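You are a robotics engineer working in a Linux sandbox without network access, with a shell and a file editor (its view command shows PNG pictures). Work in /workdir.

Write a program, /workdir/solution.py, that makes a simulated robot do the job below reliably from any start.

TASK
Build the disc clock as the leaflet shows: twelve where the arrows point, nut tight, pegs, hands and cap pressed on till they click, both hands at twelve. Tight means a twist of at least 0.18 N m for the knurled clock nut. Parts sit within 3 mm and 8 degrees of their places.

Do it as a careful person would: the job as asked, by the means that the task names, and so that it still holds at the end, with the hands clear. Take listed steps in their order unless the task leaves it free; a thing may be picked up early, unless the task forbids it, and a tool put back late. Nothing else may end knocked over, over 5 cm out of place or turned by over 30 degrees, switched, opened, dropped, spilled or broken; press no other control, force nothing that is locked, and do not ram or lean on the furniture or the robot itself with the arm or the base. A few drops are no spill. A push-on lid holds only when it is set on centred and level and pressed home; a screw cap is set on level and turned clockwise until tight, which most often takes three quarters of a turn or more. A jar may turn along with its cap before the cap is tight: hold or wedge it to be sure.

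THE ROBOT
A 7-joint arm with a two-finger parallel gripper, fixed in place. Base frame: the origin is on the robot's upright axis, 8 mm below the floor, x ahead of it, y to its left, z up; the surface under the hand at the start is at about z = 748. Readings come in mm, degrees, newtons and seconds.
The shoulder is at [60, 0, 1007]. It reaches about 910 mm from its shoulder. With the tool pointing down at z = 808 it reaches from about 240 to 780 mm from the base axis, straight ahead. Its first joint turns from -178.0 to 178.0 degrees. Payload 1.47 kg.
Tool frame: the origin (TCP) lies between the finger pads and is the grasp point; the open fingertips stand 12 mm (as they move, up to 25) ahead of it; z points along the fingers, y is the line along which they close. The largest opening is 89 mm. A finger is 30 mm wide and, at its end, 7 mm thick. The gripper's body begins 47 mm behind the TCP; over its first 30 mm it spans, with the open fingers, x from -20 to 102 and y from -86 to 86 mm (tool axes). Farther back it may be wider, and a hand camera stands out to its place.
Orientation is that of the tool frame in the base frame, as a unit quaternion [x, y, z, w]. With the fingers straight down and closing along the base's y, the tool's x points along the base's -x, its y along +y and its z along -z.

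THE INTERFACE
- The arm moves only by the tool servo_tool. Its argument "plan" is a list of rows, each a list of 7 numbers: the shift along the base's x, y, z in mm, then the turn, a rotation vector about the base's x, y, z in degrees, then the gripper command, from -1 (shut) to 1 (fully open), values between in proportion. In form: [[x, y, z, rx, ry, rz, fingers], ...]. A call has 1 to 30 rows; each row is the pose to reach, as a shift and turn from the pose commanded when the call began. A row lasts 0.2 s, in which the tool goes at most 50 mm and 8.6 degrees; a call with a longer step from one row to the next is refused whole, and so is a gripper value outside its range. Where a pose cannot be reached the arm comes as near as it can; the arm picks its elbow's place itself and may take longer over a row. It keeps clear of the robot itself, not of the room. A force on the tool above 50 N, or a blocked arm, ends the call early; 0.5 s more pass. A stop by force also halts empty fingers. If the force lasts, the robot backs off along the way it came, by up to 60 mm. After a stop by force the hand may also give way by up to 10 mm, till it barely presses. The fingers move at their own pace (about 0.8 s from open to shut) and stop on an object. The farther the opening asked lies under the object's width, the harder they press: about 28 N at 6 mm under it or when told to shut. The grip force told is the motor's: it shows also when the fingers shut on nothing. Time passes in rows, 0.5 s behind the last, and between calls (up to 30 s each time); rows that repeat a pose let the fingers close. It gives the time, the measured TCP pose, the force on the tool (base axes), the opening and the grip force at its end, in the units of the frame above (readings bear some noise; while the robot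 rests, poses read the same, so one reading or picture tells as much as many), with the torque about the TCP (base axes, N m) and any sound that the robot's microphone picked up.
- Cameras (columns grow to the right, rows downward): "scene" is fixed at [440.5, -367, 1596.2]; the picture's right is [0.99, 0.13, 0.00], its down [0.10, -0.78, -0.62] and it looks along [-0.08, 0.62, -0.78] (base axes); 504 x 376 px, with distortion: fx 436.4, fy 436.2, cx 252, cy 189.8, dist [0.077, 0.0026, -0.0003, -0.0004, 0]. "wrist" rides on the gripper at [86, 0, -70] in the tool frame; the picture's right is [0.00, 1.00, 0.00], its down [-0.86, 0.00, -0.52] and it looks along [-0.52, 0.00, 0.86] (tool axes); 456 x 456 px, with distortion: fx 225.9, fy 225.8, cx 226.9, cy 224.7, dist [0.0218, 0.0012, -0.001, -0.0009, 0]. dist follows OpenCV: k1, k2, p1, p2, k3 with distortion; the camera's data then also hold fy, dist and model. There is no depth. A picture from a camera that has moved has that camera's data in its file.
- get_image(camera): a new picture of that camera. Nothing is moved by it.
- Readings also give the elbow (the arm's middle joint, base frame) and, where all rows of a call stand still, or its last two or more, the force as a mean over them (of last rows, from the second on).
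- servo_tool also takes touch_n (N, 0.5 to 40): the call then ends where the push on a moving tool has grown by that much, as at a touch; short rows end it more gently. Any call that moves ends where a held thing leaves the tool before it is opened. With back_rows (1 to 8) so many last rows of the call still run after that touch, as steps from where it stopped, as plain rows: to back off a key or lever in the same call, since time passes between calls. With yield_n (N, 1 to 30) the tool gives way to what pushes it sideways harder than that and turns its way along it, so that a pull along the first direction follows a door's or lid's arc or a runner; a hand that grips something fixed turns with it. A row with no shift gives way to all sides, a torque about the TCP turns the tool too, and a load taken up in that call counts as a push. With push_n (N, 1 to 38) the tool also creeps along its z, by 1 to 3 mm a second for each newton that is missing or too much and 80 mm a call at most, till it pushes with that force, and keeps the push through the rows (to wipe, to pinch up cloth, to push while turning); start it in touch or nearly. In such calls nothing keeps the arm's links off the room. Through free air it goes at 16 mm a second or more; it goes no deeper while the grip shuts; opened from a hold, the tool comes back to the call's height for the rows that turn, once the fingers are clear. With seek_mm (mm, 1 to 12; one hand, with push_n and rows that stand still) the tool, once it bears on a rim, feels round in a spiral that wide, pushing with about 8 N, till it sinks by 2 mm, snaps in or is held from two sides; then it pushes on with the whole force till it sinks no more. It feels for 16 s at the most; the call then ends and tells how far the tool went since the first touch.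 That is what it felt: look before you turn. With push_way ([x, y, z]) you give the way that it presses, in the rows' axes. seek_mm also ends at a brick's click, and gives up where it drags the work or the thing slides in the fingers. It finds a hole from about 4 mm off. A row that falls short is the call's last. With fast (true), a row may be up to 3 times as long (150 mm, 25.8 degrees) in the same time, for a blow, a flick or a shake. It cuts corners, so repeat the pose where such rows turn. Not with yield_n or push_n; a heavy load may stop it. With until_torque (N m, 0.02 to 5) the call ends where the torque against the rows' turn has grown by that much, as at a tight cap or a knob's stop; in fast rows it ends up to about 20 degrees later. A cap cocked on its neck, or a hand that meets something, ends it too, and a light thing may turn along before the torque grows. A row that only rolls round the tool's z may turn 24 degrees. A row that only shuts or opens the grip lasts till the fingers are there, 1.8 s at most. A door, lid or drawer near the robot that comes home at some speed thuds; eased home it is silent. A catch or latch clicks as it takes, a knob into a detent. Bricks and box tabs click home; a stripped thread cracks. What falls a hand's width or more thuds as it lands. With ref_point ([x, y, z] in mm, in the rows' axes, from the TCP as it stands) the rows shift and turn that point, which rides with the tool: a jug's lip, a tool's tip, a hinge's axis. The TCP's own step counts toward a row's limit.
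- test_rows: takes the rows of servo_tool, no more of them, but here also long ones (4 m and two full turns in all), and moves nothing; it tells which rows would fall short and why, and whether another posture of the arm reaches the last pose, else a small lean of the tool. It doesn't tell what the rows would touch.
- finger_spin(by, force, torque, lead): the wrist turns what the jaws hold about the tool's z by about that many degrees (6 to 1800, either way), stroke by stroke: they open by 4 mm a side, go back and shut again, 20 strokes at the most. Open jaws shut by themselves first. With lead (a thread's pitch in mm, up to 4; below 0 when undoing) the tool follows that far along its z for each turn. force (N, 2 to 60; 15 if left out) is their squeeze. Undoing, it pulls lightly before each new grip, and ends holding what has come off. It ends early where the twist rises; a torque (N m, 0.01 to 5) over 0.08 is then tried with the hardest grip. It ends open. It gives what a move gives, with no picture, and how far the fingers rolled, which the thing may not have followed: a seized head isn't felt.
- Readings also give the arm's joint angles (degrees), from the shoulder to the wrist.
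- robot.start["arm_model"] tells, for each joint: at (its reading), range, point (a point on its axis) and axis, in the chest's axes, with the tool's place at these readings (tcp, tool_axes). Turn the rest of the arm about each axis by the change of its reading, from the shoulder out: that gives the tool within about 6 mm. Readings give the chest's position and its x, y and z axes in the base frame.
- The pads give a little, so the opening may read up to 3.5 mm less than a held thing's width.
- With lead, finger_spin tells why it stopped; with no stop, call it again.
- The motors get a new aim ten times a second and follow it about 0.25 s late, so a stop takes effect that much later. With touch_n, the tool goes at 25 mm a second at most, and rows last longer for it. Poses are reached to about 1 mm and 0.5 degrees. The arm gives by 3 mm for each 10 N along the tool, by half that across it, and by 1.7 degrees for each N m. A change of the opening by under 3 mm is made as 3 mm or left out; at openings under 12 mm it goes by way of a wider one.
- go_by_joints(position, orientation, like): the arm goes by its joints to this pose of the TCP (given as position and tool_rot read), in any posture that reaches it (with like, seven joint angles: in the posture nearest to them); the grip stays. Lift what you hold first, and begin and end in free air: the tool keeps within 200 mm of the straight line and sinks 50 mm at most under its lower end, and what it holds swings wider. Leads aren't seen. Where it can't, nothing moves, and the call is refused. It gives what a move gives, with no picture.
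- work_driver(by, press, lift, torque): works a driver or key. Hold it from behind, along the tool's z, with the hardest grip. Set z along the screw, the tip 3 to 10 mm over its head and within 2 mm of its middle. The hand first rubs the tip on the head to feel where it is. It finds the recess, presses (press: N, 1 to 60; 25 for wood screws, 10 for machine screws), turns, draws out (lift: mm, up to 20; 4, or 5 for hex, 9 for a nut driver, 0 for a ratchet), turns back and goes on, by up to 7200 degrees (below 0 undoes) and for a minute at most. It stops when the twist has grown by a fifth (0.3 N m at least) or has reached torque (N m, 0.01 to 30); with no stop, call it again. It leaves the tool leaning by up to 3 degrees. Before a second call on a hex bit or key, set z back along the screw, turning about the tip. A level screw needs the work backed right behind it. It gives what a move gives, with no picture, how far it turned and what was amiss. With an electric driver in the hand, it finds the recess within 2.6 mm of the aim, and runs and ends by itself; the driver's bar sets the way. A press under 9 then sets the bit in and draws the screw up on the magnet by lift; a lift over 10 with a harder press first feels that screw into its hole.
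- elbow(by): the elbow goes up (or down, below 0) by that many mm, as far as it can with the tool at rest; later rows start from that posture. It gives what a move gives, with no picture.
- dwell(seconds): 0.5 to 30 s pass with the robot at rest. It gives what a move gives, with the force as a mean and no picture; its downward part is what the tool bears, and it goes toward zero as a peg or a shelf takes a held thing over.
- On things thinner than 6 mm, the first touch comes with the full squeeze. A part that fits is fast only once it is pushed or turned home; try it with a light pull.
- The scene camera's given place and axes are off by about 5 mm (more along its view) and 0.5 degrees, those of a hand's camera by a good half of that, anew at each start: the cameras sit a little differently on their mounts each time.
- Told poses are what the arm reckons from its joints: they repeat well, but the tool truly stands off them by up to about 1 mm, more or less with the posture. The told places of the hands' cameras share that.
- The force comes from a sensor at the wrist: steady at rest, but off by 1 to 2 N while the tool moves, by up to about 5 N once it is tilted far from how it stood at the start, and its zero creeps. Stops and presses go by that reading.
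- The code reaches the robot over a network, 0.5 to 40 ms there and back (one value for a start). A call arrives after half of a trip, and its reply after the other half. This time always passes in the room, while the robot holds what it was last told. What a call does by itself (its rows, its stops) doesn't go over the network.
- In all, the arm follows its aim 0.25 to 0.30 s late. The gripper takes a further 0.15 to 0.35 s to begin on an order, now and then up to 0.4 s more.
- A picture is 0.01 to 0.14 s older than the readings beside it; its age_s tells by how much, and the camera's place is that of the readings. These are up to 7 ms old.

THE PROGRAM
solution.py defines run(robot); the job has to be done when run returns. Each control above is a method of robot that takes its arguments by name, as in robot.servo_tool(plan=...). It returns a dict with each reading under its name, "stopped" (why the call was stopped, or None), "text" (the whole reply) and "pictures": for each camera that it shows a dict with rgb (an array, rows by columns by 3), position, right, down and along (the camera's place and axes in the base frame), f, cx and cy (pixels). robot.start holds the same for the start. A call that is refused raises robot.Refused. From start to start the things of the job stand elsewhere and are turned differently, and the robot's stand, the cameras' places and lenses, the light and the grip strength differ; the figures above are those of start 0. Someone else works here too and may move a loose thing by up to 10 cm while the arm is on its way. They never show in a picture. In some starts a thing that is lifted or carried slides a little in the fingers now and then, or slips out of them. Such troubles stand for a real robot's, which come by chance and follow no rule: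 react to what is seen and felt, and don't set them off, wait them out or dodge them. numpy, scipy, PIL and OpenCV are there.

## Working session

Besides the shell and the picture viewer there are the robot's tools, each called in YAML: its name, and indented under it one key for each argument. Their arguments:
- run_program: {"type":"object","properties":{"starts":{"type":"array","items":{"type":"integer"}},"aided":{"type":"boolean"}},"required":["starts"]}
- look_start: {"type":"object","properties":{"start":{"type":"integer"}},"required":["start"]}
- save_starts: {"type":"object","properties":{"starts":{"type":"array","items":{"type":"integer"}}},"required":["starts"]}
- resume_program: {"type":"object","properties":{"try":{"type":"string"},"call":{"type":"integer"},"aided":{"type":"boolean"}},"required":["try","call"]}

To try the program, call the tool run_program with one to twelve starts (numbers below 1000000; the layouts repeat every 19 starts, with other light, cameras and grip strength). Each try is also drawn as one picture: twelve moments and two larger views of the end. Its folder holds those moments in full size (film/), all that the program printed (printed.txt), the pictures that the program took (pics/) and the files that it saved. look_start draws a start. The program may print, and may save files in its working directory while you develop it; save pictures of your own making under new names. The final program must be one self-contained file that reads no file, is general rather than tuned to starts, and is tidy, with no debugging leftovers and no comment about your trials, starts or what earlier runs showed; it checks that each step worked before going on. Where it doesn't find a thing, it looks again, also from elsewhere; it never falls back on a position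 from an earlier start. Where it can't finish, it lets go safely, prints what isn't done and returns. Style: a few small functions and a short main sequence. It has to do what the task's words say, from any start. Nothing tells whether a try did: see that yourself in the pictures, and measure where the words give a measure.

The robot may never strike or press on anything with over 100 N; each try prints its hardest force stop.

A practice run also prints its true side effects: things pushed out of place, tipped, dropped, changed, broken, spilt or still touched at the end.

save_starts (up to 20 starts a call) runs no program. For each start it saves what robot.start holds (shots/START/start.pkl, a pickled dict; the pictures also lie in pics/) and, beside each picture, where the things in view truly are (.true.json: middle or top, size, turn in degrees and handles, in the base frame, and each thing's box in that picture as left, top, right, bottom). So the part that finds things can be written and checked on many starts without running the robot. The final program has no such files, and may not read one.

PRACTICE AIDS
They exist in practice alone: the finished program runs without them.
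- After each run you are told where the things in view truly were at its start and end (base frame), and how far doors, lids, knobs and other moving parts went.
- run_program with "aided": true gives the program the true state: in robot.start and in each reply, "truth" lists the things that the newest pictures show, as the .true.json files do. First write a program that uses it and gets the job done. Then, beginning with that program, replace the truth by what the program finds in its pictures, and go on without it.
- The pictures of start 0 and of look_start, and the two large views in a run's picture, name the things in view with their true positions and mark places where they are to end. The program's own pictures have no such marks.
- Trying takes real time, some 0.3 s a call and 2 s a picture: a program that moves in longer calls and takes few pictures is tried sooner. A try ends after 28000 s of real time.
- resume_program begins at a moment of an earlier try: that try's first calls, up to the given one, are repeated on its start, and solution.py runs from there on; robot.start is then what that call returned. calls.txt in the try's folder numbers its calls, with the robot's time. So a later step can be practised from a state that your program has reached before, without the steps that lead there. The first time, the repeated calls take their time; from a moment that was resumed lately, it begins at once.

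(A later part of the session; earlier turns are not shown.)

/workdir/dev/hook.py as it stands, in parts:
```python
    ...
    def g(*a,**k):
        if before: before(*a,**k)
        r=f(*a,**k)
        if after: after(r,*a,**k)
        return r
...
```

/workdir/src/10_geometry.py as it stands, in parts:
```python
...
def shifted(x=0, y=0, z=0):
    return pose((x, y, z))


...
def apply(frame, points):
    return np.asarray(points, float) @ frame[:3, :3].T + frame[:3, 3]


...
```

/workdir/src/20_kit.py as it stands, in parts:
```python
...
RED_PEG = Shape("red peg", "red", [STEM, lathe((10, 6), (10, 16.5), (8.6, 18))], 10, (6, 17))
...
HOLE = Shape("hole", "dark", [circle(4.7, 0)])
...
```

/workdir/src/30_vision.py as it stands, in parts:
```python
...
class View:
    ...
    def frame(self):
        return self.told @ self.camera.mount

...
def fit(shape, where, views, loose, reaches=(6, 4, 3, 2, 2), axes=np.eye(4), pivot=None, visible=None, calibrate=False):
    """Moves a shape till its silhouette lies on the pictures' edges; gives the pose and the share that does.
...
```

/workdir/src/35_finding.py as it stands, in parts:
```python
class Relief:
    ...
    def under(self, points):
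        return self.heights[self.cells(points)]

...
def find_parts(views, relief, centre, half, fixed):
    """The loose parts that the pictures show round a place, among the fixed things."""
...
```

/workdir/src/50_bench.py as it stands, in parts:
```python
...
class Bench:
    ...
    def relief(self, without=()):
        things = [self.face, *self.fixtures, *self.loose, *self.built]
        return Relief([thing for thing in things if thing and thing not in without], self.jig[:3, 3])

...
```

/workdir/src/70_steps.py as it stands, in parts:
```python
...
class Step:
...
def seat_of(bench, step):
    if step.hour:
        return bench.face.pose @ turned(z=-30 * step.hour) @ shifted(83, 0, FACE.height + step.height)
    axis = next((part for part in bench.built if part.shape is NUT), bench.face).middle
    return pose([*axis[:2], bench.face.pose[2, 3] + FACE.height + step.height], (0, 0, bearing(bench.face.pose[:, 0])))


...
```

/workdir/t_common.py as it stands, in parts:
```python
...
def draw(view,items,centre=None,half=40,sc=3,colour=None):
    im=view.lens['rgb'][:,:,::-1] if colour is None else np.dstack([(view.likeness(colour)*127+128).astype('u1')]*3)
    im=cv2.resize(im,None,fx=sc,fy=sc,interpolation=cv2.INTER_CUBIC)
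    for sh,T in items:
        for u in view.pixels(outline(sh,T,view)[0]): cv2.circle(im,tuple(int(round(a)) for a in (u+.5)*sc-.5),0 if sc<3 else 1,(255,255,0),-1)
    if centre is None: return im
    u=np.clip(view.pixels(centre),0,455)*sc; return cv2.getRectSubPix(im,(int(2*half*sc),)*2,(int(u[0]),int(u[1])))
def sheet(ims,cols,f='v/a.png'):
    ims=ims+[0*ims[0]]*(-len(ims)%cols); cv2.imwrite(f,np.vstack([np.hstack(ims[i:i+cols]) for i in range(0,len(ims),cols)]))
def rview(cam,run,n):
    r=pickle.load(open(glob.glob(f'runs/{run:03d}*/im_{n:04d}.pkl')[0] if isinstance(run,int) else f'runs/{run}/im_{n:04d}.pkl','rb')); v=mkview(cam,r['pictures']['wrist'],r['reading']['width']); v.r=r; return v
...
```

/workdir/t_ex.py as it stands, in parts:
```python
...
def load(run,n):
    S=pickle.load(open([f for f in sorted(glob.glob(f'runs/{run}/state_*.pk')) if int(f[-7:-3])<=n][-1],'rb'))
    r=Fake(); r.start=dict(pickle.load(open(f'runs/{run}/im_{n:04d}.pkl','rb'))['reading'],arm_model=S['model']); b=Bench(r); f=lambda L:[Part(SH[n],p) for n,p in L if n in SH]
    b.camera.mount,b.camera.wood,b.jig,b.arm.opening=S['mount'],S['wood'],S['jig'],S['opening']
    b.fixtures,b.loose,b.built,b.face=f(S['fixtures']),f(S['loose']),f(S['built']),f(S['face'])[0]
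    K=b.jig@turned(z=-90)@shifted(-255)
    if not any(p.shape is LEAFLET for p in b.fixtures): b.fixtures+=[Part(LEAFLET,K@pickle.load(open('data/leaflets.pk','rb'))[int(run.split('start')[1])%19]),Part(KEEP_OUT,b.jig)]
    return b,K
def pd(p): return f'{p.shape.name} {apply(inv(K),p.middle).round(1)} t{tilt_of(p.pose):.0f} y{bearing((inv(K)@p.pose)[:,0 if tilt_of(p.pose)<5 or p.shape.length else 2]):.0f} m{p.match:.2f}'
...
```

```bash
cd /workdir && grep -B3 -A6 'fit find_hole' runs/055_start110/log.txt | grep -v '^#' | head -20; for r in 046_start114:217 046_start109:387 041_start103:334 046_start111:928 046_start117:605 046_start112:436; do n=${r#*:}; echo "## $r"; ./S ${r%:*} $((n-9)) $((n)) 150; done
```

```text
 fit line_up red peg [-0.  -0.2 -0. ]  m0.44
 fit find_hole hole [-1.1 -0.5  0. ]  m0.89
--
 fit line_up red peg [-0.1 -0.2 -0. ]  m0.47
 fit find_hole hole [-0.2 -1.4 -0. ]  m0.92
--
 fit line_up red peg [-0.1 -0.3 -0. ]  m0.71
 fit find_hole hole [-0.6  0.4 -0. ]  m0.94
--
 fit line_up red peg [ 0.  -0.1 -0. ]  m0.60
 fit find_hole hole [ 0.2  1.7 -0. ]  m0.91
--
 fit line_up brown peg [-0.  -0.1 -0. ]  m0.44
 fit find_hole hole [ 0.4  0.  -0. ]  m0.91
--
 fit line_up brown peg [-0.2 -0.5  0. ]  m0.56
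 fit find_hole hole [ 0.2 -0.  -0. ]  m0.93
--
 fit line_up brown peg [-0.  -0.2 -0. ]  m0.57
 fit find_hole hole [ 0.1 -0.7 -0. ]  m0.90
## 046_start114:217
#208 servo {plan: 3} t473 [271.9 59.2 77.6] F [ 0.1 -0.1 -0.3] w 19.7 
picked sc1.16 o12 lean0 w19.7 at [-0.2 -0. 20.4] 
#209 servo {plan: 2} t474 [271. 59.8 102.6] F [ 0.1 0.1 -0.6] w 19.7 
#210 go_by t475 [255.5 82.4 99. ] F [ 0.3 0. -0.3] w 19.7 
 fit find_hole hole [-0.8 -0.4 0. ] m0.87
 fit insert red peg [ 0. -0.3 -0. ] m0.55
#212 servo {plan: 6} t477 [253.8 82.6 85.6] F [ 0.1 0.3 -0.3] w 19.7 
#213 servo {plan: 28, touch_n: 2} t480 [252.8 83.2 78.6] F [ 0.1 0.1 -0.7] w 19.7 stopped in row 16: touch
#214 servo {plan: 3} t482 [254.1 82.7 78.6] F [2.1 1.4 1.1] w 19.7 
#215 servo {plan: 3} t483 [253.7 82.1 81.5] F [ 0. -0.1 -0.2] w 19.7 
#216 servo {plan: 20, touch_n: 2} t485 [254.2 83. 78.6] F [ 0.6 -0. 0.3] w 19.7 stopped in row 10: touch
 slide () [254.2 82.8 46.7] 
#217 servo {plan: 3} t487 [253.4 83.5 78.6] F [-0. 0. -0.4] w 28.3 
let go red peg [254.2 82.8 58.2] t0 y-170 m1.00 
## 046_start109:387
#378 go_by t751 [371.5 24.9 103.5] F [-0.7 0.3 0.3] w 19.9 
#379 go_by t752 [319.1 28.3 115.5] F [-0.7 0.2 0.1] w 19.9 
#380 go_by t752 [267.9 25. 127.4] F [-0.5 0.2 0.5] w 19.9 
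#381 go_by t753 [219.4 16.2 138.3] F [-0.5 0.3 0.3] w 19.9 
#382 go_by t754 [172.3 2.6 149.4] F [-0.7 0.3 0.2] w 19.9 
#383 servo {plan: 5} t757 [171.1 3. 99. ] F [-0.4 0.2 0.3] w 19.9 
 fit find_hole hole [-0.1 0.5 -0. ] m0.92
 fit insert red peg [-0. -0.1 -0. ] m0.46
#385 servo {plan: 6} t758 [171. 3.5 85. ] F [-0.6 0.2 0.3] w 19.9 
#386 servo {plan: 28, touch_n: 2} t763 [171. 3.8 77. ] F [-0.4 0.1 1. ] w 19.9 stopped in row 19: touch
 slide () [171.1 3.5 45.2] 
#387 servo {plan: 3} t764 [170.9 3.7 77.1] F [-0.4 0.2 0.4] w 28.3 heard: thud, thud, thud
let go red peg [171.1 3.4 56.7] t0 y98 m1.00 
## 041_start103:334
#325 go_by t641 [474.3 26.6 89.2] F [-0.2 -0.4 -0.8] w 19.7 
#326 go_by t642 [422.6 15.2 96. ] F [ 0.3 -0.6 -0.7] w 19.7 
#327 go_by t643 [374.7 -0.8 99.6] F [ 0.1 -0.4 -0.4] w 19.7 
#328 go_by t644 [329. -24.2 101.8] F [ 0.2 -0.5 -0.5] w 19.7 
#329 go_by t645 [289.5 -51.4 102.9] F [ 0.1 -0.4 -0.5] w 19.7 
#330 go_by t646 [254.5 -83.1 99.8] F [ 0.3 -0.4 -0.6] w 19.7 
 fit find_hole hole [-0.9 0.3 -0. ] m0.97
 fit insert red peg [-0. 0.5 -0. ] m0.61
#332 servo {plan: 6} t648 [254.1 -82.4 85.6] F [ 0.2 -0.4 -0.4] w 19.7 
#333 servo {plan: 27, touch_n: 2} t652 [253.9 -81.2 78. ] F [ 0.3 -0.4 0.2] w 19.7 stopped in row 20: touch
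 slide () [254. -81.4 46. ] 
#334 servo {plan: 3} t654 [253.9 -81.2 78. ] F [ 0.3 -0.3 -0.4] w 28.3 heard: thud
let go red peg [254. -81.5 57.5] t0 y80 m1.00 
## 046_start111:928
#919 go_by t1576 [537.7 -35.7 68.8] F [ 1.1 -1.8 -0.6] w 13.9 
#920 go_by t1577 [493.8 -6.1 75.8] F [ 1.5 -0.9 -0.5] w 13.9 
#921 go_by t1578 [446.6 19.7 81.6] F [ 1.1 -1.3 -1.1] w 13.9 
#922 go_by t1579 [400. 40.7 88. ] F [ 0.5 -2.1 -0.3] w 13.9 
#923 go_by t1580 [348.5 59.6 94.3] F [ 0.5 -0.8 -0.4] w 13.9 
#924 go_by t1581 [299.3 71.5 100.2] F [ 0.7 -1.3 -0. ] w 13.9 
 fit find_hole hole [-4.3 2. -0. ] m0.73
 fit insert brown peg [ 0.1 0.3 -0. ] m0.31
#926 servo {plan: 6} t1583 [293.5 73.2 86.3] F [ 0.7 -1. -0.4] w 13.9 
#927 servo {plan: 28, touch_n: 2} t1587 [293.5 73.1 78.1] F [ 0.8 -1.1 0.3] w 13.9 stopped in row 20: touch
 slide () [293.4 72.3 45.3] 
#928 servo {plan: 3} t1589 [293.5 73.1 78.1] F [ 0.9 -1.1 -0.2] w 21.4 
let go brown peg [293.3 72.4 56.8] t0 y109 m1.00 
## 046_start117:605
#596 servo {plan: 3} t1107 [286.4 -55.1 77.6] F [-0.1 0.1 -0.3] w 14.1 
picked sc1.16 o12 lean0 w14.1 at [-0. -0. 20.3] 
#597 servo {plan: 3} t1108 [286.7 -55. 127.7] F [-0.4 -0.1 -0.5] w 14.1 
#598 go_by t1109 [266.9 -8.6 129. ] F [-0.4 -0. -0.5] w 14.1 
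#599 go_by t1110 [243.4 33.5 128. ] F [ 0. 0.1 -0.6] w 14.1 
#600 go_by t1111 [213. 71.9 123.8] F [-0.2 -0. -0.5] w 14.1 
#601 servo {plan: 4} t1113 [213.9 71.1 98.2] F [-0.1 0.2 -0.3] w 14.1 
 fit find_hole hole [-0.4 -0.4 -0. ] m0.90
 fit insert brown peg [-0.2 -1.4 0. ] m0.50
#603 servo {plan: 6} t1115 [213.1 70.2 86.3] F [-0.3 0.1 -0.6] w 14.1 
#604 servo {plan: 30, touch_n: 2} t1119 [213.1 70.2 77.3] F [-0.4 0.5 0.2] w 14.1 stopped in row 21: touch
 slide () [213. 70.2 45.6] 
#605 servo {plan: 3} t1121 [213.1 70.2 77.3] F [-0.2 0.1 -0.4] w 21.6 
let go brown peg [213. 70.2 57.1] t0 y0 m1.00 
## 046_start112:436
#427 servo {plan: 3} t827 [201.6 32.5 78.2] F [-0.3 0.7 -0.5] w 13.9 
picked sc1.16 o12 lean0 w13.9 at [ 0.2 0. 20.9] 
#428 servo {plan: 2} t828 [201.7 31.9 102.8] F [-0.4 0.6 -0.7] w 13.9 
#429 go_by t829 [242.4 38.6 101.4] F [-1.1 0.6 -0.5] w 13.9 
#430 go_by t830 [284.8 41.6 100.6] F [-0.4 0.7 -0.1] w 13.9 
#431 go_by t831 [327.9 40.4 99.7] F [-0.5 1.2 -0.9] w 13.9 
 fit find_hole hole [ 1.2 -0.1 -0. ] m0.90
 fit insert brown peg [-0.3 -0.9 0. ] m0.50
#433 servo {plan: 6} t833 [328.5 40.1 87.5] F [-0.6 0.8 -0.4] w 13.9 
#434 servo {plan: 30, touch_n: 2} t837 [327.4 40. 78.7] F [-1.5 0.7 -0.3] w 13.9 stopped in row 21: touch
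#435 servo {plan: 3} t838 [327.6 40.1 78.2] F [-1.2 0.9 0.3] w 13.9 
 slide () [327.7 40.2 45.8] 
#436 servo {plan: 3} t840 [327.6 40.1 78.2] F [-0.7 0.8 -0.7] w 22.3 
let go brown peg [327.7 40.3 57.3] t0 y-41 m1.00 
```

```bash
cd /workdir && cat > t_hole.py <<'E'
exec(open('t_ex.py').read())
ims=[]
for run,n,hour in [('055_start110',193,12),('046_start114',211,12),('046_start109',384,9),('041_start103',331,6),('046_start111',925,1),('046_start117',602,11),('046_start112',432,2),('046_start110',0,0)]:
    if not n: continue
    try: b,K=load(run,n)
    except Exception as e: print(run,e); continue
    v=rview(b.camera,run,n); st=Step(RED_PEG,-6,8,10,0,hour); seat=seat_of(b,st)
    hole,m=fit(HOLE,shifted(z=6)@seat,[v],[3,3,0,0,0,0],(12,8,5,3,2))
    print(run,apply(inv(K),hole[:3,3]),m,apply(inv(K),seat[:3,3]),apply(inv(K),v.frame[:3,3]))
    ims.append(draw(v,[(HOLE,hole)],hole[:3,3],28,6))
sheet(ims,4)
E
python t_hole.py
```

```text
055_start110 [251.2   82.16  45.2 ] 0.8816787712948431 [252.27  82.6   39.2 ] [260.17 170.28 172.36]
046_start114 [253.88  82.26  45.25] 0.9156043843506613 [254.76  82.63  39.25] [251.62 170.09 172.9 ]
046_start109 [171.56   2.87  45.26] 0.9193606980107735 [171.66   2.37  39.26] [155.19  90.87 171.76]
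041_start103 [254.02 -82.86  45.62] 0.9656259763244422 [254.91 -83.19  39.62] [249.51   8.34 174.72]
046_start111 [293.65  72.37  45.3 ] 0.750480415227835 [297.97  70.34  39.3 ] [323.18 156.63 169.45]
046_start117 [212.87  70.89  45.21] 0.8753954781493872 [213.23  71.32  39.21] [228.03 160.22 167.95]
046_start112 [328.54  40.49  45.86] 0.907348220191503 [327.32  40.55  39.86] [355.22 119.65 167.26]
```

View /workdir/v/a.png

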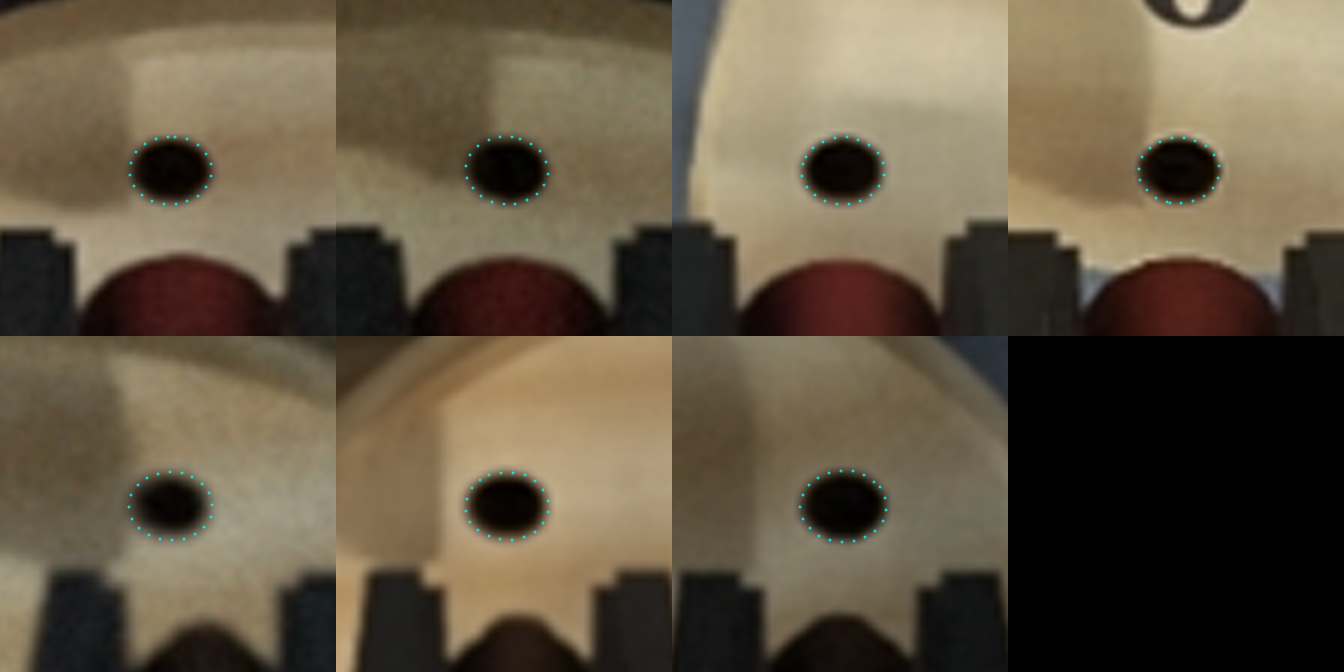

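```bash
cd /workdir && grep -v '^#' runs/055_start110/log.txt | cut -c1-200 | head -70; cat dev/pop3.py
```

```text
=== mount [('red peg', 12)] call 177 cpu 1 real 0
examined red peg [424.8 -25.4  17.6] t0 y96 m0.96 <true[ 0.2  0.5 -1. ] t0> im 183
picked sc1.16 o12 lean0 w19.6 at [-0.3 -0.  20.3] <true[ 0.5  0.3 -1. ] t0>
 fit line_up red peg [-0.  -0.2 -0. ]  m0.44
 fit find_hole hole [-1.1 -0.5  0. ]  m0.89
 start False  6.7:1.6/0.9 6.2:4.1/1.4 [0.4 0.3]
 start False  6.7:1.6/0.6 6.3:3.7/0.9 [0.3 0.4]
 start True  7.3:1.5/2.7 6.8:1.6/0.7 4.7:4.7/0.6 7.0:1.1/0.1 [-0.2 -1.4]
 start True  6.6:1.1/2.1 6.7:1.1/0.9 4.1:4.5/1.1 6.5:0.7/0.9 [ 0.5 -0.1]
=== mount [('red peg', 3)] call 243 cpu 3 real 124
examined red peg [454.8  12.6  12.3] t0 y90 m0.87 <true[ 0.1  0.1 -0.8] t0> im 251
picked sc1.09 o12 lean0 w20.0 at [-7.7  0.  20.5] <true[-0.4  0.1 -0.8] t0>
 fit line_up red peg [-0.1 -0.2 -0. ]  m0.47
 fit find_hole hole [-0.2 -1.4 -0. ]  m0.92
 start True  6.5:1.8/0.7 5.2:3.7/1.6 7.6:1.1/0.5 [ 0.  -0.3]
 start True  7.0:1.3/0.5 5.1:3.7/0.8 7.1:1.1/0.4 [ 0.  -0.2]
 start True  6.5:1.2/0.4 4.4:4.2/1.0 5.9:0.9/0.1 [-0.1 -0.4]
 start True  4.8:1.6/0.6 3.5:4.5/1.2 5.0:0.8/0.3 [-0.1  0.6]
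=== mount [('red peg', 6)] call 322 cpu 5 real 271
examined red peg [524.8 -25.5  17.5] t0 y85 m0.96 <true[ 0.3  0.7 -1. ] t0> im 330
picked sc1.16 o12 lean0 w20.0 at [ 0.4 -0.  20.4] <true[ 0. -0. -1.] t0>
 fit line_up red peg [-0.1 -0.3 -0. ]  m0.71
 fit find_hole hole [-0.6  0.4 -0. ]  m0.94
 start True  5.9:2.3/0.5 4.8:3.5/0.5 6.5:0.6/0.5 [0. 0.]
 start True  6.5:1.6/0.0 4.9:3.6/0.8 6.5:0.9/0.6 [-0.1  0. ]
 start True  6.6:1.3/1.1 4.9:4.4/2.4 6.5:1.4/0.5 [-0.6 -0.1]
 start True  5.8:1.4/0.6 4.2:4.7/1.3 6.3:0.7/0.6 [0.2 0.3]
=== mount [('red peg', 9)] call 399 cpu 6 real 417
examined red peg [ 658.  -145.3   12. ] t0 y176 m0.94 <true[ 0.4  0.9 -0.5] t0> im 408
picked sc1.16 o12 lean0 w20.0 at [-0.3  0.  20.5] <true[ 0.5 -0.3 -0.5] t0>
 fit line_up red peg [ 0.  -0.1 -0. ]  m0.60
 fit find_hole hole [ 0.2  1.7 -0. ]  m0.91
 start True  6.7:2.1/0.5 5.1:3.9/0.9 7.2:0.9/0.4 [ 0.6 -0.1]
 start True  6.2:1.6/0.4 5.2:3.4/0.4 6.4:1.2/0.3 [0.3 0. ]
 start True  5.8:1.9/0.9 4.5:4.3/1.2 5.9:1.2/0.5 [ 0.  -0.2]
 start False  4.4:2.2/0.8 3.8:4.5/1.2 [0.2 0.1]
 start True  5.6:1.7/0.5 4.0:3.8/0.7 5.8:1.6/0.4 [ 0.4 -0.1]
=== mount [('brown peg', 1)] call 492 cpu 8 real 614
examined brown peg [424.6 -75.5  17.6] t0 y86 m0.83 <true[-0.   0.5 -1. ] t0> im 500
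picked sc1.15 o12 lean0 w13.6 at [ 0.2  0.  20.9] <true[ 0.3  0.3 -1. ] t0>
 fit line_up brown peg [-0.  -0.1 -0. ]  m0.44
 fit find_hole hole [ 0.4  0.  -0. ]  m0.91
 start True  6.6:2.1/0.4 5.5:3.9/1.1 7.4:1.1/0.4 [0.4 0.3]
 start True  6.7:1.3/1.1 4.5:4.0/0.6 6.1:1.4/0.4 [ 0.6 -0.8]
 start True  6.6:1.1/0.3 5.0:4.4/0.6 7.3:0.9/1.2 [ 0.  -0.2]
 start True  5.6:2.2/0.2 4.8:4.1/0.9 6.7:0.8/0.5 [ 0.3 -0.3]
=== mount [('brown peg', 2)] call 567 cpu 10 real 763
examined brown peg [ 474.3 -125.1   17.4] t0 y-111 m0.86 <true[-0.1  0.7 -0.9] t0> im 575
picked sc1.16 o12 lean0 w14.1 at [-0.1 -0.  20.3] <true[ 0.1  0.5 -0.9] t0>
 fit line_up brown peg [-0.2 -0.5  0. ]  m0.56
 fit find_hole hole [ 0.2 -0.  -0. ]  m0.93
 start True  7.5:1.3/1.1 6.0:3.6/0.4 7.1:1.2/0.2 [ 0.5 -0.2]
 start False  5.6:3.9/0.6 5.6:3.9/0.6 [ 0.8 -0.7]
 start True  6.5:1.6/0.9 4.5:4.1/0.7 6.2:1.0/0.3 [0.2 0. ]
 start True  6.7:1.2/0.5 5.3:3.5/0.6 7.1:0.7/0.4 [0.4 0.1]
 start True  6.6:1.3/0.2 4.5:5.5/1.6 6.3:1.2/0.1 [0.3 0. ]
 start True  5.7:2.0/0.6 4.5:4.3/1.2 6.2:0.8/0.7 [0.6 0.3]
 start True  6.2:1.7/0.1 5.3:3.4/0.8 6.6:0.8/0.1 [0.7 0.4]
 start False  5.2:1.6/0.4 4.9:4.0/1.3 [ 0.7 -0.2]
 start True  5.8:1.5/0.1 4.4:3.3/0.2 5.7:1.5/0.2 [0.5 0.2]
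=== mount [('brown peg', 11)] call 705 cpu 11 real 1111
examined brown peg [524.6 -75.4  17.7] t0 y85 m0.84 <true[ 0.   0.5 -1.2] t0> im 713
picked sc1.16 o12 lean0 w14.1 at [ 0.8 -0.  19.8] <true[ 0.4  0.2 -1.2] t0>
 fit line_up brown peg [-0.  -0.2 -0. ]  m0.57
 fit find_hole hole [ 0.1 -0.7 -0. ]  m0.90
 start True  7.0:1.5/0.3 5.8:3.7/1.2 7.3:0.8/0.5 [0.4 0.3]
 start False  5.6:2.3/0.1 5.1:3.8/1.0 [0.9 0.3]
 start True  7.0:1.3/0.4 5.3:4.5/1.7 6.8:0.8/0.4 [0.5 0.4]
 start True  7.3:2.0/0.9 6.2:3.4/1.0 7.5:0.7/0.4 [-0.1 -0.2]
 start True  6.1:1.6/0.7 4.7:3.7/0.9 5.8:1.5/0.2 [-0.2  0.4]
# release experiment
RNG=np.random.default_rng(); _mount=mount; REC=[]; T1=[0]; TR=[]
def peg_at(p):
    T=[t for t in R.truth if 'peg' in t['name']]; return min(T,key=lambda t:norm(t['centre']-p),default=dict(centre=np.zeros(3),tilt=99))
hook(Arm,'bear',lambda r,arm,idle,*a:TR.append((a[0],arm.pose[:3,3],np.subtract(arm.reading['wrist_force'],idle),R.n)))
def mount(b,attempt,step):
    if not step.hour: return _mount(b,attempt,step) if step.shape in (DISC,NUT) else None
    T1[0]=T1[0] or time.time()
    if time.time()-T1[0]>1500: return
    arm=b.arm; seat=seat_of(b,step)
    P=[p for p in b.loose if p.shape is step.shape and tilt_of(p.pose)<5]
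    if not P or attempt>1: b.built.append(Part(step.shape,shifted(z=-30)@seat)); return
    part=b.examine(min(P,key=lambda p:apart(p.middle,seat[:3,3]))); seat=fetch(b,part,seat); held=b.held
    aim=line_up(b,step,seat); seat=aim@held.pose; dz=0
    for k in range(7):
        off=RNG.uniform(-1.8,1.8,2)*(RNG.random()<.25); w=arm.reading['width']; TR.clear(); res=[]
        for x,y in [off,(0,0),(1,0),(-1,0)]:
            res.append(start_peg(b,step,shifted(x,y,dz)@aim))
            if res[-1]: break
            arm.move(shifted(z=4) @ arm.pose, rest=1)
        else: arm.bear(arm.reading['wrist_force'],.6,1.6)
        t0=peg_at(seat[:3,3]); f0=np.array(arm.reading['wrist_force']); arm.grip(round(w)+8); t1=peg_at(seat[:3,3]); d=np.array(t1['centre'])-t0['centre']
        REC.append(dict(kind=step.shape.name,hour=step.hour,k=k,off=off,res=res,tr=list(TR),aim=shifted(z=dz)@aim,seat=seat,t0=t0,t1=t1,n=R.n,df=f0-arm.reading['wrist_force'])); pickle.dump(REC,open('rec.pk','wb'))
        if norm(d[:2])>2.5 or t1['tilt']>4 or arm.clicked or k==6: break
        arm.jump(shifted(z=7.2)@aim,arm.joints)
        if arm.grip(0)<10: break
        arm.move(shifted(z=4)@arm.pose,rest=2); dz=-(peg_at(seat[:3,3])['centre'][2]-9-(arm.pose@held.pose)[2,3]); dz*=abs(dz)>.8
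    b.held=None; arm.clicked=False; b.built.append(Part(step.shape,shifted(z=8)@seat))
def check_clock(b): pass
```

```bash
cd /workdir && cat > /tmp/a.py <<'E'
exec(open('t_ex.py').read())
for f in sorted(glob.glob('runs/05[45]*/rec.pk')):
    R=pickle.load(open(f,'rb')); run=f.split('/')[1]
    n=sorted(int(g[-8:-4]) for g in glob.glob(f'runs/{run}/im_*.pkl'))[0]; b,K=load(run,n); Q=inv(K)[:3,:3]
    print(run)
    for r in R:
        if r['k']>1: continue
        tool=r['tr'][-1][1]; est=tool+(r['seat']-r['aim'])[:3,3]
        print(r['kind'][:3],r['hour'],r['k'],r['res'],'off',r['off'],'hole true-est',(Q@(r['t1']['centre']-r['seat'][:3,3]))[:2],'inhand true-est',(Q@(r['t0']['centre']-est))[:2],'tilts',r['t0']['tilt'],r['t1']['tilt'],'camdir',(Q@r['aim'][:3,0])[:2])
E
python /tmp/a.py
```

```text
Traceback (most recent call last):
  File "/tmp/a.py", line 4, in <module>
    n=sorted(int(g[-8:-4]) for g in glob.glob(f'runs/{run}/im_*.pkl'))[0]; b,K=load(run,n); Q=inv(K)[:3,:3]
                                                                               ~~~~^^^^^^^
  File "<string>", line 9, in load
IndexError: list index out of range
```

```bash
cd /workdir && sed -i "s/im_\*.pkl'))\[0\]/im_*.pkl'))[-1]/" /tmp/a.py && python /tmp/a.py
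```

```text
054_start100
red 12 0 [np.False_, np.True_] off [ 0. -0.] hole true-est [0.32 0.64] inhand true-est [0.36 0.78] tilts 0 0 camdir [0.12 0.99]
red 12 1 [np.False_, np.False_, np.False_, np.False_] off [-0. -0.] hole true-est [-0.46  0.  ] inhand true-est [-0.3   0.63] tilts 3 5 camdir [0.12 0.99]
red 3 0 [np.False_, np.False_, np.False_, np.False_] off [0. 0.] hole true-est [ 0.53 10.93] inhand true-est [-0.29 -0.36] tilts 2 43 camdir [0.21 0.98]
red 6 0 [np.False_, np.False_, np.False_, np.False_] off [0. 0.] hole true-est [0.92 1.12] inhand true-est [-0.46 -0.11] tilts 0 42 camdir [0.12 0.99]
red 9 0 [np.False_, np.False_, np.True_] off [ 0. -0.] hole true-est [-0.    0.99] inhand true-est [-0.52  0.4 ] tilts 1 1 camdir [0. 1.]
red 9 1 [np.False_, np.False_, np.False_, np.False_] off [ 0. -0.] hole true-est [79.18 77.88] inhand true-est [-0.22  0.51] tilts 2 42 camdir [0. 1.]
bro 1 0 [np.True_] off [-0.98 -1.24] hole true-est [ 0.25 -0.75] inhand true-est [-0.29  0.27] tilts 3 3 camdir [0.09 1.  ]
bro 1 1 [np.False_, np.False_, np.False_, np.False_] off [ 0. -0.] hole true-est [-42.43  13.32] inhand true-est [-0.   -1.17] tilts 3 16 camdir [0.09 1.  ]
bro 2 0 [np.False_, np.False_, np.False_, np.False_] off [-0.  0.] hole true-est [1.74 3.13] inhand true-est [0.01 0.18] tilts 4 37 camdir [0.12 0.99]
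bro 11 0 [np.False_, np.False_, np.False_, np.False_] off [-1.63 -0.64] hole true-est [40.94 13.36] inhand true-est [-0.13 -0.67] tilts 2 17 camdir [-0.04  1.  ]
bro 4 0 [np.False_, np.False_, np.False_, np.False_] off [ 0. -0.] hole true-est [ 0.69 -0.45] inhand true-est [-0.42 -0.12] tilts 1 31 camdir [0.32 0.95]
bro 10 0 [np.False_, np.False_, np.False_, np.False_] off [ 0. -0.] hole true-est [-3.95 -9.8 ] inhand true-est [-0.07 -0.08] tilts 2 90 camdir [0.02 1.  ]
054_start108
red 12 0 [np.False_, np.True_] off [1.01 0.15] hole true-est [ 1.01 -0.4 ] inhand true-est [ 0.87 -0.65] tilts 2 3 camdir [0.05 1.  ]
red 12 1 [np.False_, np.False_, np.False_, np.True_] off [ 0. -0.] hole true-est [ 1.01 -0.4 ] inhand true-est [1.13 0.16] tilts 0 2 camdir [0.05 1.  ]
red 3 0 [np.False_, np.False_, np.False_, np.False_] off [ 0. -0.] hole true-est [ 1.48 -0.64] inhand true-est [ 1.25 -1.44] tilts 5 28 camdir [0.29 0.96]
red 6 0 [np.False_, np.False_, np.True_] off [-0. -0.] hole true-est [ 1.54 -0.09] inhand true-est [ 0.88 -0.6 ] tilts 1 1 camdir [0.04 1.  ]
red 6 1 [np.False_, np.False_, np.True_] off [0. 0.] hole true-est [0.75 0.54] inhand true-est [ 1.27 -0.27] tilts 3 4 camdir [0.04 1.  ]
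bro 1 0 [np.False_, np.False_, np.False_, np.False_] off [0. 0.] hole true-est [ 0.26 -1.51] inhand true-est [ 0.43 -0.73] tilts 1 1 camdir [-0.61  0.79]
bro 1 1 [np.False_, np.False_, np.False_, np.False_] off [0. 0.] hole true-est [-29.92  13.56] inhand true-est [ 1.54 -1.1 ] tilts 0 90 camdir [-0.61  0.79]
bro 2 0 [np.False_, np.True_] off [ 0. -0.] hole true-est [1.06 0.17] inhand true-est [1.17 0.06] tilts 1 1 camdir [0.26 0.97]
bro 2 1 [np.True_] off [ 0. -0.] hole true-est [ 1.22 -1.24] inhand true-est [ 1.23 -1.14] tilts 1 2 camdir [0.26 0.97]
bro 11 0 [np.False_, np.False_, np.False_, np.False_] off [-0.16  0.22] hole true-est [5.39 7.67] inhand true-est [ 1.17 -0.62] tilts 2 90 camdir [0.04 1.  ]
bro 4 0 [np.False_, np.False_, np.False_, np.False_] off [-0. -0.] hole true-est [2.1  2.77] inhand true-est [ 0.72 -1.07] tilts 0 35 camdir [0.14 0.99]
054_start110
red 12 0 [np.False_, np.False_, np.False_, np.False_] off [0. 0.] hole true-est [-0.18  3.88] inhand true-est [-0.1  -0.25] tilts 3 23 camdir [0.26 0.96]
red 3 0 [np.False_, np.False_, np.False_, np.True_] off [-0.  0.] hole true-est [-0.19 -1.24] inhand true-est [ 0.06 -0.15] tilts 0 1 camdir [0.37 0.93]
red 3 1 [np.False_, np.True_] off [-0.85  0.83] hole true-est [-0.19 -1.24] inhand true-est [-0.09 -1.14] tilts 1 2 camdir [0.37 0.93]
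red 6 0 [np.False_, np.False_, np.False_, np.False_] off [0. 0.] hole true-est [-6.64  2.15] inhand true-est [15.58 -4.89] tilts 90 89 camdir [0.23 0.97]
red 9 0 [np.True_] off [ 0. -0.] hole true-est [ 0.52 -0.16] inhand true-est [ 0.18 -0.27] tilts 3 3 camdir [0.09 1.  ]
red 9 1 [np.False_, np.True_] off [-0. -0.] hole true-est [ 0.52 -0.16] inhand true-est [-0.61 -0.23] tilts 3 4 camdir [0.09 1.  ]
bro 1 0 [np.False_, np.False_, np.True_] off [ 1.29 -0.02] hole true-est [0.63 1.72] inhand true-est [0.17 0.81] tilts 1 1 camdir [0.21 0.98]
bro 1 1 [np.False_, np.True_] off [0. 0.] hole true-est [0.63 1.72] inhand true-est [0.81 1.68] tilts 1 2 camdir [0.21 0.98]
bro 2 0 [np.False_, np.False_, np.False_, np.False_] off [-0.  0.] hole true-est [-0.15  3.37] inhand true-est [ 0.51 -0.24] tilts 5 91 camdir [0.4  0.92]
bro 11 0 [np.False_, np.False_, np.False_, np.False_] off [0. 0.] hole true-est [40.9  16.17] inhand true-est [-0.01 -0.09] tilts 2 26 camdir [0.17 0.99]
bro 4 0 [np.False_, np.False_, np.False_, np.False_] off [-0. -0.] hole true-est [10.   10.18] inhand true-est [ 0.32 -0.33] tilts 1 90 camdir [0.43 0.9 ]
054_start115
red 12 0 [np.False_, np.False_, np.True_] off [-1.3  -1.24] hole true-est [0.22 1.13] inhand true-est [-0.62  0.58] tilts 2 2 camdir [-0.27  0.96]
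red 12 1 [np.True_] off [0. 0.] hole true-est [0.22 1.13] inhand true-est [-0.71  1.5 ] tilts 3 4 camdir [-0.27  0.96]
red 3 0 [np.False_, np.False_, np.False_, np.True_] off [0. 0.] hole true-est [-0.02 -1.29] inhand true-est [ 0.46 -0.07] tilts 1 2 camdir [0.1  0.99]
red 3 1 [np.False_, np.False_, np.False_, np.False_] off [-0. -0.] hole true-est [-0.67  1.8 ] inhand true-est [-0.18 -1.3 ] tilts 1 27 camdir [0.1  0.99]
red 6 0 [np.False_, np.False_, np.False_, np.True_] off [-0.  0.] hole true-est [ 0.61 -0.6 ] inhand true-est [0.47 0.03] tilts 2 1 camdir [-0.09  1.  ]
red 6 1 [np.True_] off [-0. -0.] hole true-est [ 0.61 -0.6 ] inhand true-est [ 0.07 -0.83] tilts 3 3 camdir [-0.09  1.  ]
red 9 0 [np.False_, np.False_, np.False_, np.False_] off [-0.29 -0.66] hole true-est [94.02 62.39] inhand true-est [ 0.52 -0.18] tilts 3 90 camdir [-0.16  0.99]
bro 1 0 [np.False_, np.False_, np.False_, np.False_] off [-0. -0.] hole true-est [-2.96  2.93] inhand true-est [ 0.07 -0.92] tilts 3 19 camdir [-0.43  0.9 ]
bro 2 0 [np.False_, np.False_, np.False_, np.False_] off [-0. -0.] hole true-est [-0.38 -1.35] inhand true-est [-0.13 -0.49] tilts 3 4 camdir [0.05 1.  ]
bro 2 1 [np.False_, np.False_, np.False_, np.False_] off [-0.  0.] hole true-est [-0.81  3.73] inhand true-est [-0.76 -1.62] tilts 7 97 camdir [0.05 1.  ]
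bro 11 0 [np.False_, np.False_, np.False_, np.False_] off [1.55 0.49] hole true-est [-4.9   9.18] inhand true-est [ 0.5  -1.35] tilts 2 91 camdir [-0.15  0.99]
bro 4 0 [np.False_, np.False_, np.False_, np.False_] off [-0. -0.] hole true-est [11.72 42.01] inhand true-est [0.18 0.04] tilts 3 0 camdir [0.1  0.99]
055_start110
red 12 0 [False, False, True] off [ 0. -0.] hole true-est [1.89 1.5 ] inhand true-est [0.43 0.79] tilts 1 1 camdir [0.12 0.99]
red 12 1 [True] off [-1.75 -0.43] hole true-est [0.84 0.55] inhand true-est [0.38 1.79] tilts 5 5 camdir [0.12 0.99]
red 3 0 [True] off [ 0. -0.] hole true-est [-0.15  0.7 ] inhand true-est [0.59 0.63] tilts 0 1 camdir [0.36 0.93]
red 3 1 [True] off [-0.  0.] hole true-est [-0.15  0.7 ] inhand true-est [-0.31  0.67] tilts 1 1 camdir [0.36 0.93]
red 6 0 [True] off [0. 0.] hole true-est [-0.16  0.22] inhand true-est [-0.15  0.18] tilts 1 1 camdir [0.36 0.93]
red 6 1 [True] off [-0.  0.] hole true-est [-0.16  0.22] inhand true-est [-0.14  0.28] tilts 1 3 camdir [0.36 0.93]
red 9 0 [True] off [ 0. -0.] hole true-est [0.13 0.67] inhand true-est [0.02 0.09] tilts 0 0 camdir [-0.05  1.  ]
red 9 1 [True] off [ 0. -0.] hole true-est [0.13 0.67] inhand true-est [0.14 0.38] tilts 0 1 camdir [-0.05  1.  ]
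bro 1 0 [True] off [-0.  0.] hole true-est [-0.07  1.05] inhand true-est [0.17 0.61] tilts 1 1 camdir [0.32 0.95]
bro 1 1 [True] off [-0.61  0.96] hole true-est [-0.12  0.05] inhand true-est [0.04 0.01] tilts 1 2 camdir [0.32 0.95]
bro 2 0 [True] off [0.12 1.02] hole true-est [-0.78  1.36] inhand true-est [0.03 0.72] tilts 0 0 camdir [0.3  0.95]
bro 2 1 [False, True] off [ 0. -0.] hole true-est [0.22 1.31] inhand true-est [0.25 1.11] tilts 2 2 camdir [0.3  0.95]
bro 11 0 [True] off [-0.  0.] hole true-est [-0.28  1.4 ] inhand true-est [-0.03  1.  ] tilts 0 0 camdir [0.05 1.  ]
bro 11 1 [False, True] off [-0.  0.] hole true-est [-0.28  1.4 ] inhand true-est [0.06 0.9 ] tilts 0 0 camdir [0.05 1.  ]
bro 4 0 [True] off [ 0. -0.] hole true-est [0.79 0.66] inhand true-est [0.71 0.7 ] tilts 2 2 camdir [0.43 0.9 ]
bro 4 1 [True] off [-0. -0.] hole true-est [0.79 0.66] inhand true-est [0.69 0.4 ] tilts 2 2 camdir [0.43 0.9 ]
```

```bash
cd /workdir; awk '/^#[0-9]+/{n=substr($1,2)+0} n>=928&&n<=1260' runs/046_start111/log.txt | grep -v '^#' | cut -c1-230
```

```text
let go brown peg [293.3  72.4  56.8] t0 y109 m1.00 
examined brown peg [306.1  66.7  52.9] t0 y66 m0.47  im 936
!!! TROUBLE the brown peg did not stay in line with its seat call 936
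scan 8 brown peg [ 678.9 -150.5    9.2] t90 y149 m0.50; brown peg [528.3 -71.4  15.7] t0 y43 m0.39; brown peg [ 477.6 -121.1   17.2] t0 y46 m0.40; brown peg [ 528.  -121.7   16.9] t0 y56 m0.42; brown peg [303.5  67.5  48.9] t90 y-
examined brown peg [306.2  66.6  52.3] t0 y52 m0.50  im 954
picked sc1.16 o12 lean0 w19.5 at [-0.4 -0.  21.5] 
 fit find_hole hole [ 1.7 -1.2 -0. ]  m0.79
 fit insert brown peg [-1.1 -4.8  0. ]  m0.18
 slide ()  [295.4  71.8  40.8] 
let go brown peg [295.5  71.8  52.3] t0 y52 m1.00 
examined brown peg [296.   73.7  51.5] t0 y50 m0.45  im 975
 press 22  [ 0.5 -0.8 -0.5] 
!!! TROUBLE the brown peg did not click call 987
scan 4 brown peg [ 676.7 -151.7    6.1] t90 y151 m0.39; cap [492.3  86.2  11. ] t0 y8 m0.42; hour hand [526.4  65.4  17.4] t121 y92 m0.38; minute hand [569.7  67.4  16.2] t90 y90 m0.42
examined brown peg [ 677.4 -148.     7.4] t91 y150 m0.48  im 1062
picked sc1.03 o12 lean0 w13.9 at [-10.4   0.   19.1] 
let go brown peg [287.  -54.2  58.5] t0 y161 m1.00 
examined brown peg [287.  -55.3  57. ] t0 y138 m0.51  im 1087
picked sc1.16 o12 lean0 w13.9 at [-0.1 -0.  20.7] 
 fit find_hole hole [2.2 2.4 0. ]  m0.20
 fit insert brown peg [-0.3 -1.7  0. ]  m0.27
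 slide ()  [298.4  77.2  58.7] 
 slide ()  [297.1  72.9  59.3] 
 slide ()  [294.7  70.5  58.7] 
 slide ()  [295.   72.7  58.9] 
 slide ()  [296.6  71.4  59.3] 
!!! TROUBLE the brown peg does not go on call 1120
let go brown peg [115.  100.2  11.4] t0 y151 m1.00 
scan 2 hour hand [524.7  66.6  14.1] t147 y91 m0.53; minute hand [571.4  66.3  13. ] t157 y91 m0.41
scan 4 brown peg [293.2  75.2  48.4] t109 y166 m0.44; brown peg [115.2 101.5  12.2] t0 y51 m0.89; hour hand [524.3  62.5  16.7] t0 y90 m0.69; minute hand [569.7  66.8  14.2] t146 y90 m0.71
examined brown peg [296.6  73.2  51.4] t0 y30 m0.43  im 1213
 press 34  [-0.5 -0.6 -0.3] 
!!! TROUBLE the brown peg did not click call 1229
```

```bash
cd /workdir && cat > /tmp/a.py <<'E'
exec(open('t_ex.py').read())
run='046_start111'; ims=[]
for last,xy in [(936,(300,70)),(975,(296,73))]:
    ns=[n for n in sorted(int(f[-8:-4]) for f in glob.glob(f'runs/{run}/im_*.pkl')) if n<=last][-3:]; b,K=load(run,ns[0]); c=apply(K,[*xy,8]); c[2]=b.relief(b.loose).under(c)+6
    vs=[rview(b.camera,run,n) for n in ns]; found=list(find_parts(vs,b.relief(b.loose),c,45,b.fixtures+b.built))
    for p in found: print(pd(p))
    ims+=[draw(v,[(p.shape,p.pose) for p in found],c,40,4) for v in vs]+[draw(vs[0],[],c,40,4,'brown')]
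print(b.camera.wood)
ns=[n for n in sorted(int(f[-8:-4]) for f in glob.glob(f'runs/{run}/im_*.pkl')) if 987<n<1062]; print(ns)
c=apply(K,[500,-100,18])
vs=sorted([rview(b.camera,run,n) for n in ns],key=lambda v:norm(v.frame[:3,3]-c))[:2]
ims+=[draw(v,[],c,80,2,col) for v in vs for col in (None,'brown')]
sheet(ims,4)
E
python /tmp/a.py
```

```text
brown peg [306.2  66.7  52.8] t0 y60 m0.48
brown peg [296.   73.7  51.4] t0 y53 m0.46
[0.07 0.19]
[992, 994, 996, 998, 1000, 1002, 1004, 1006, 1008, 1011, 1013, 1015, 1017, 1019, 1021, 1023, 1025, 1027, 1031, 1033, 1035, 1037, 1039, 1041, 1043, 1045, 1047, 1049, 1051, 1053, 1057, 1060]
```

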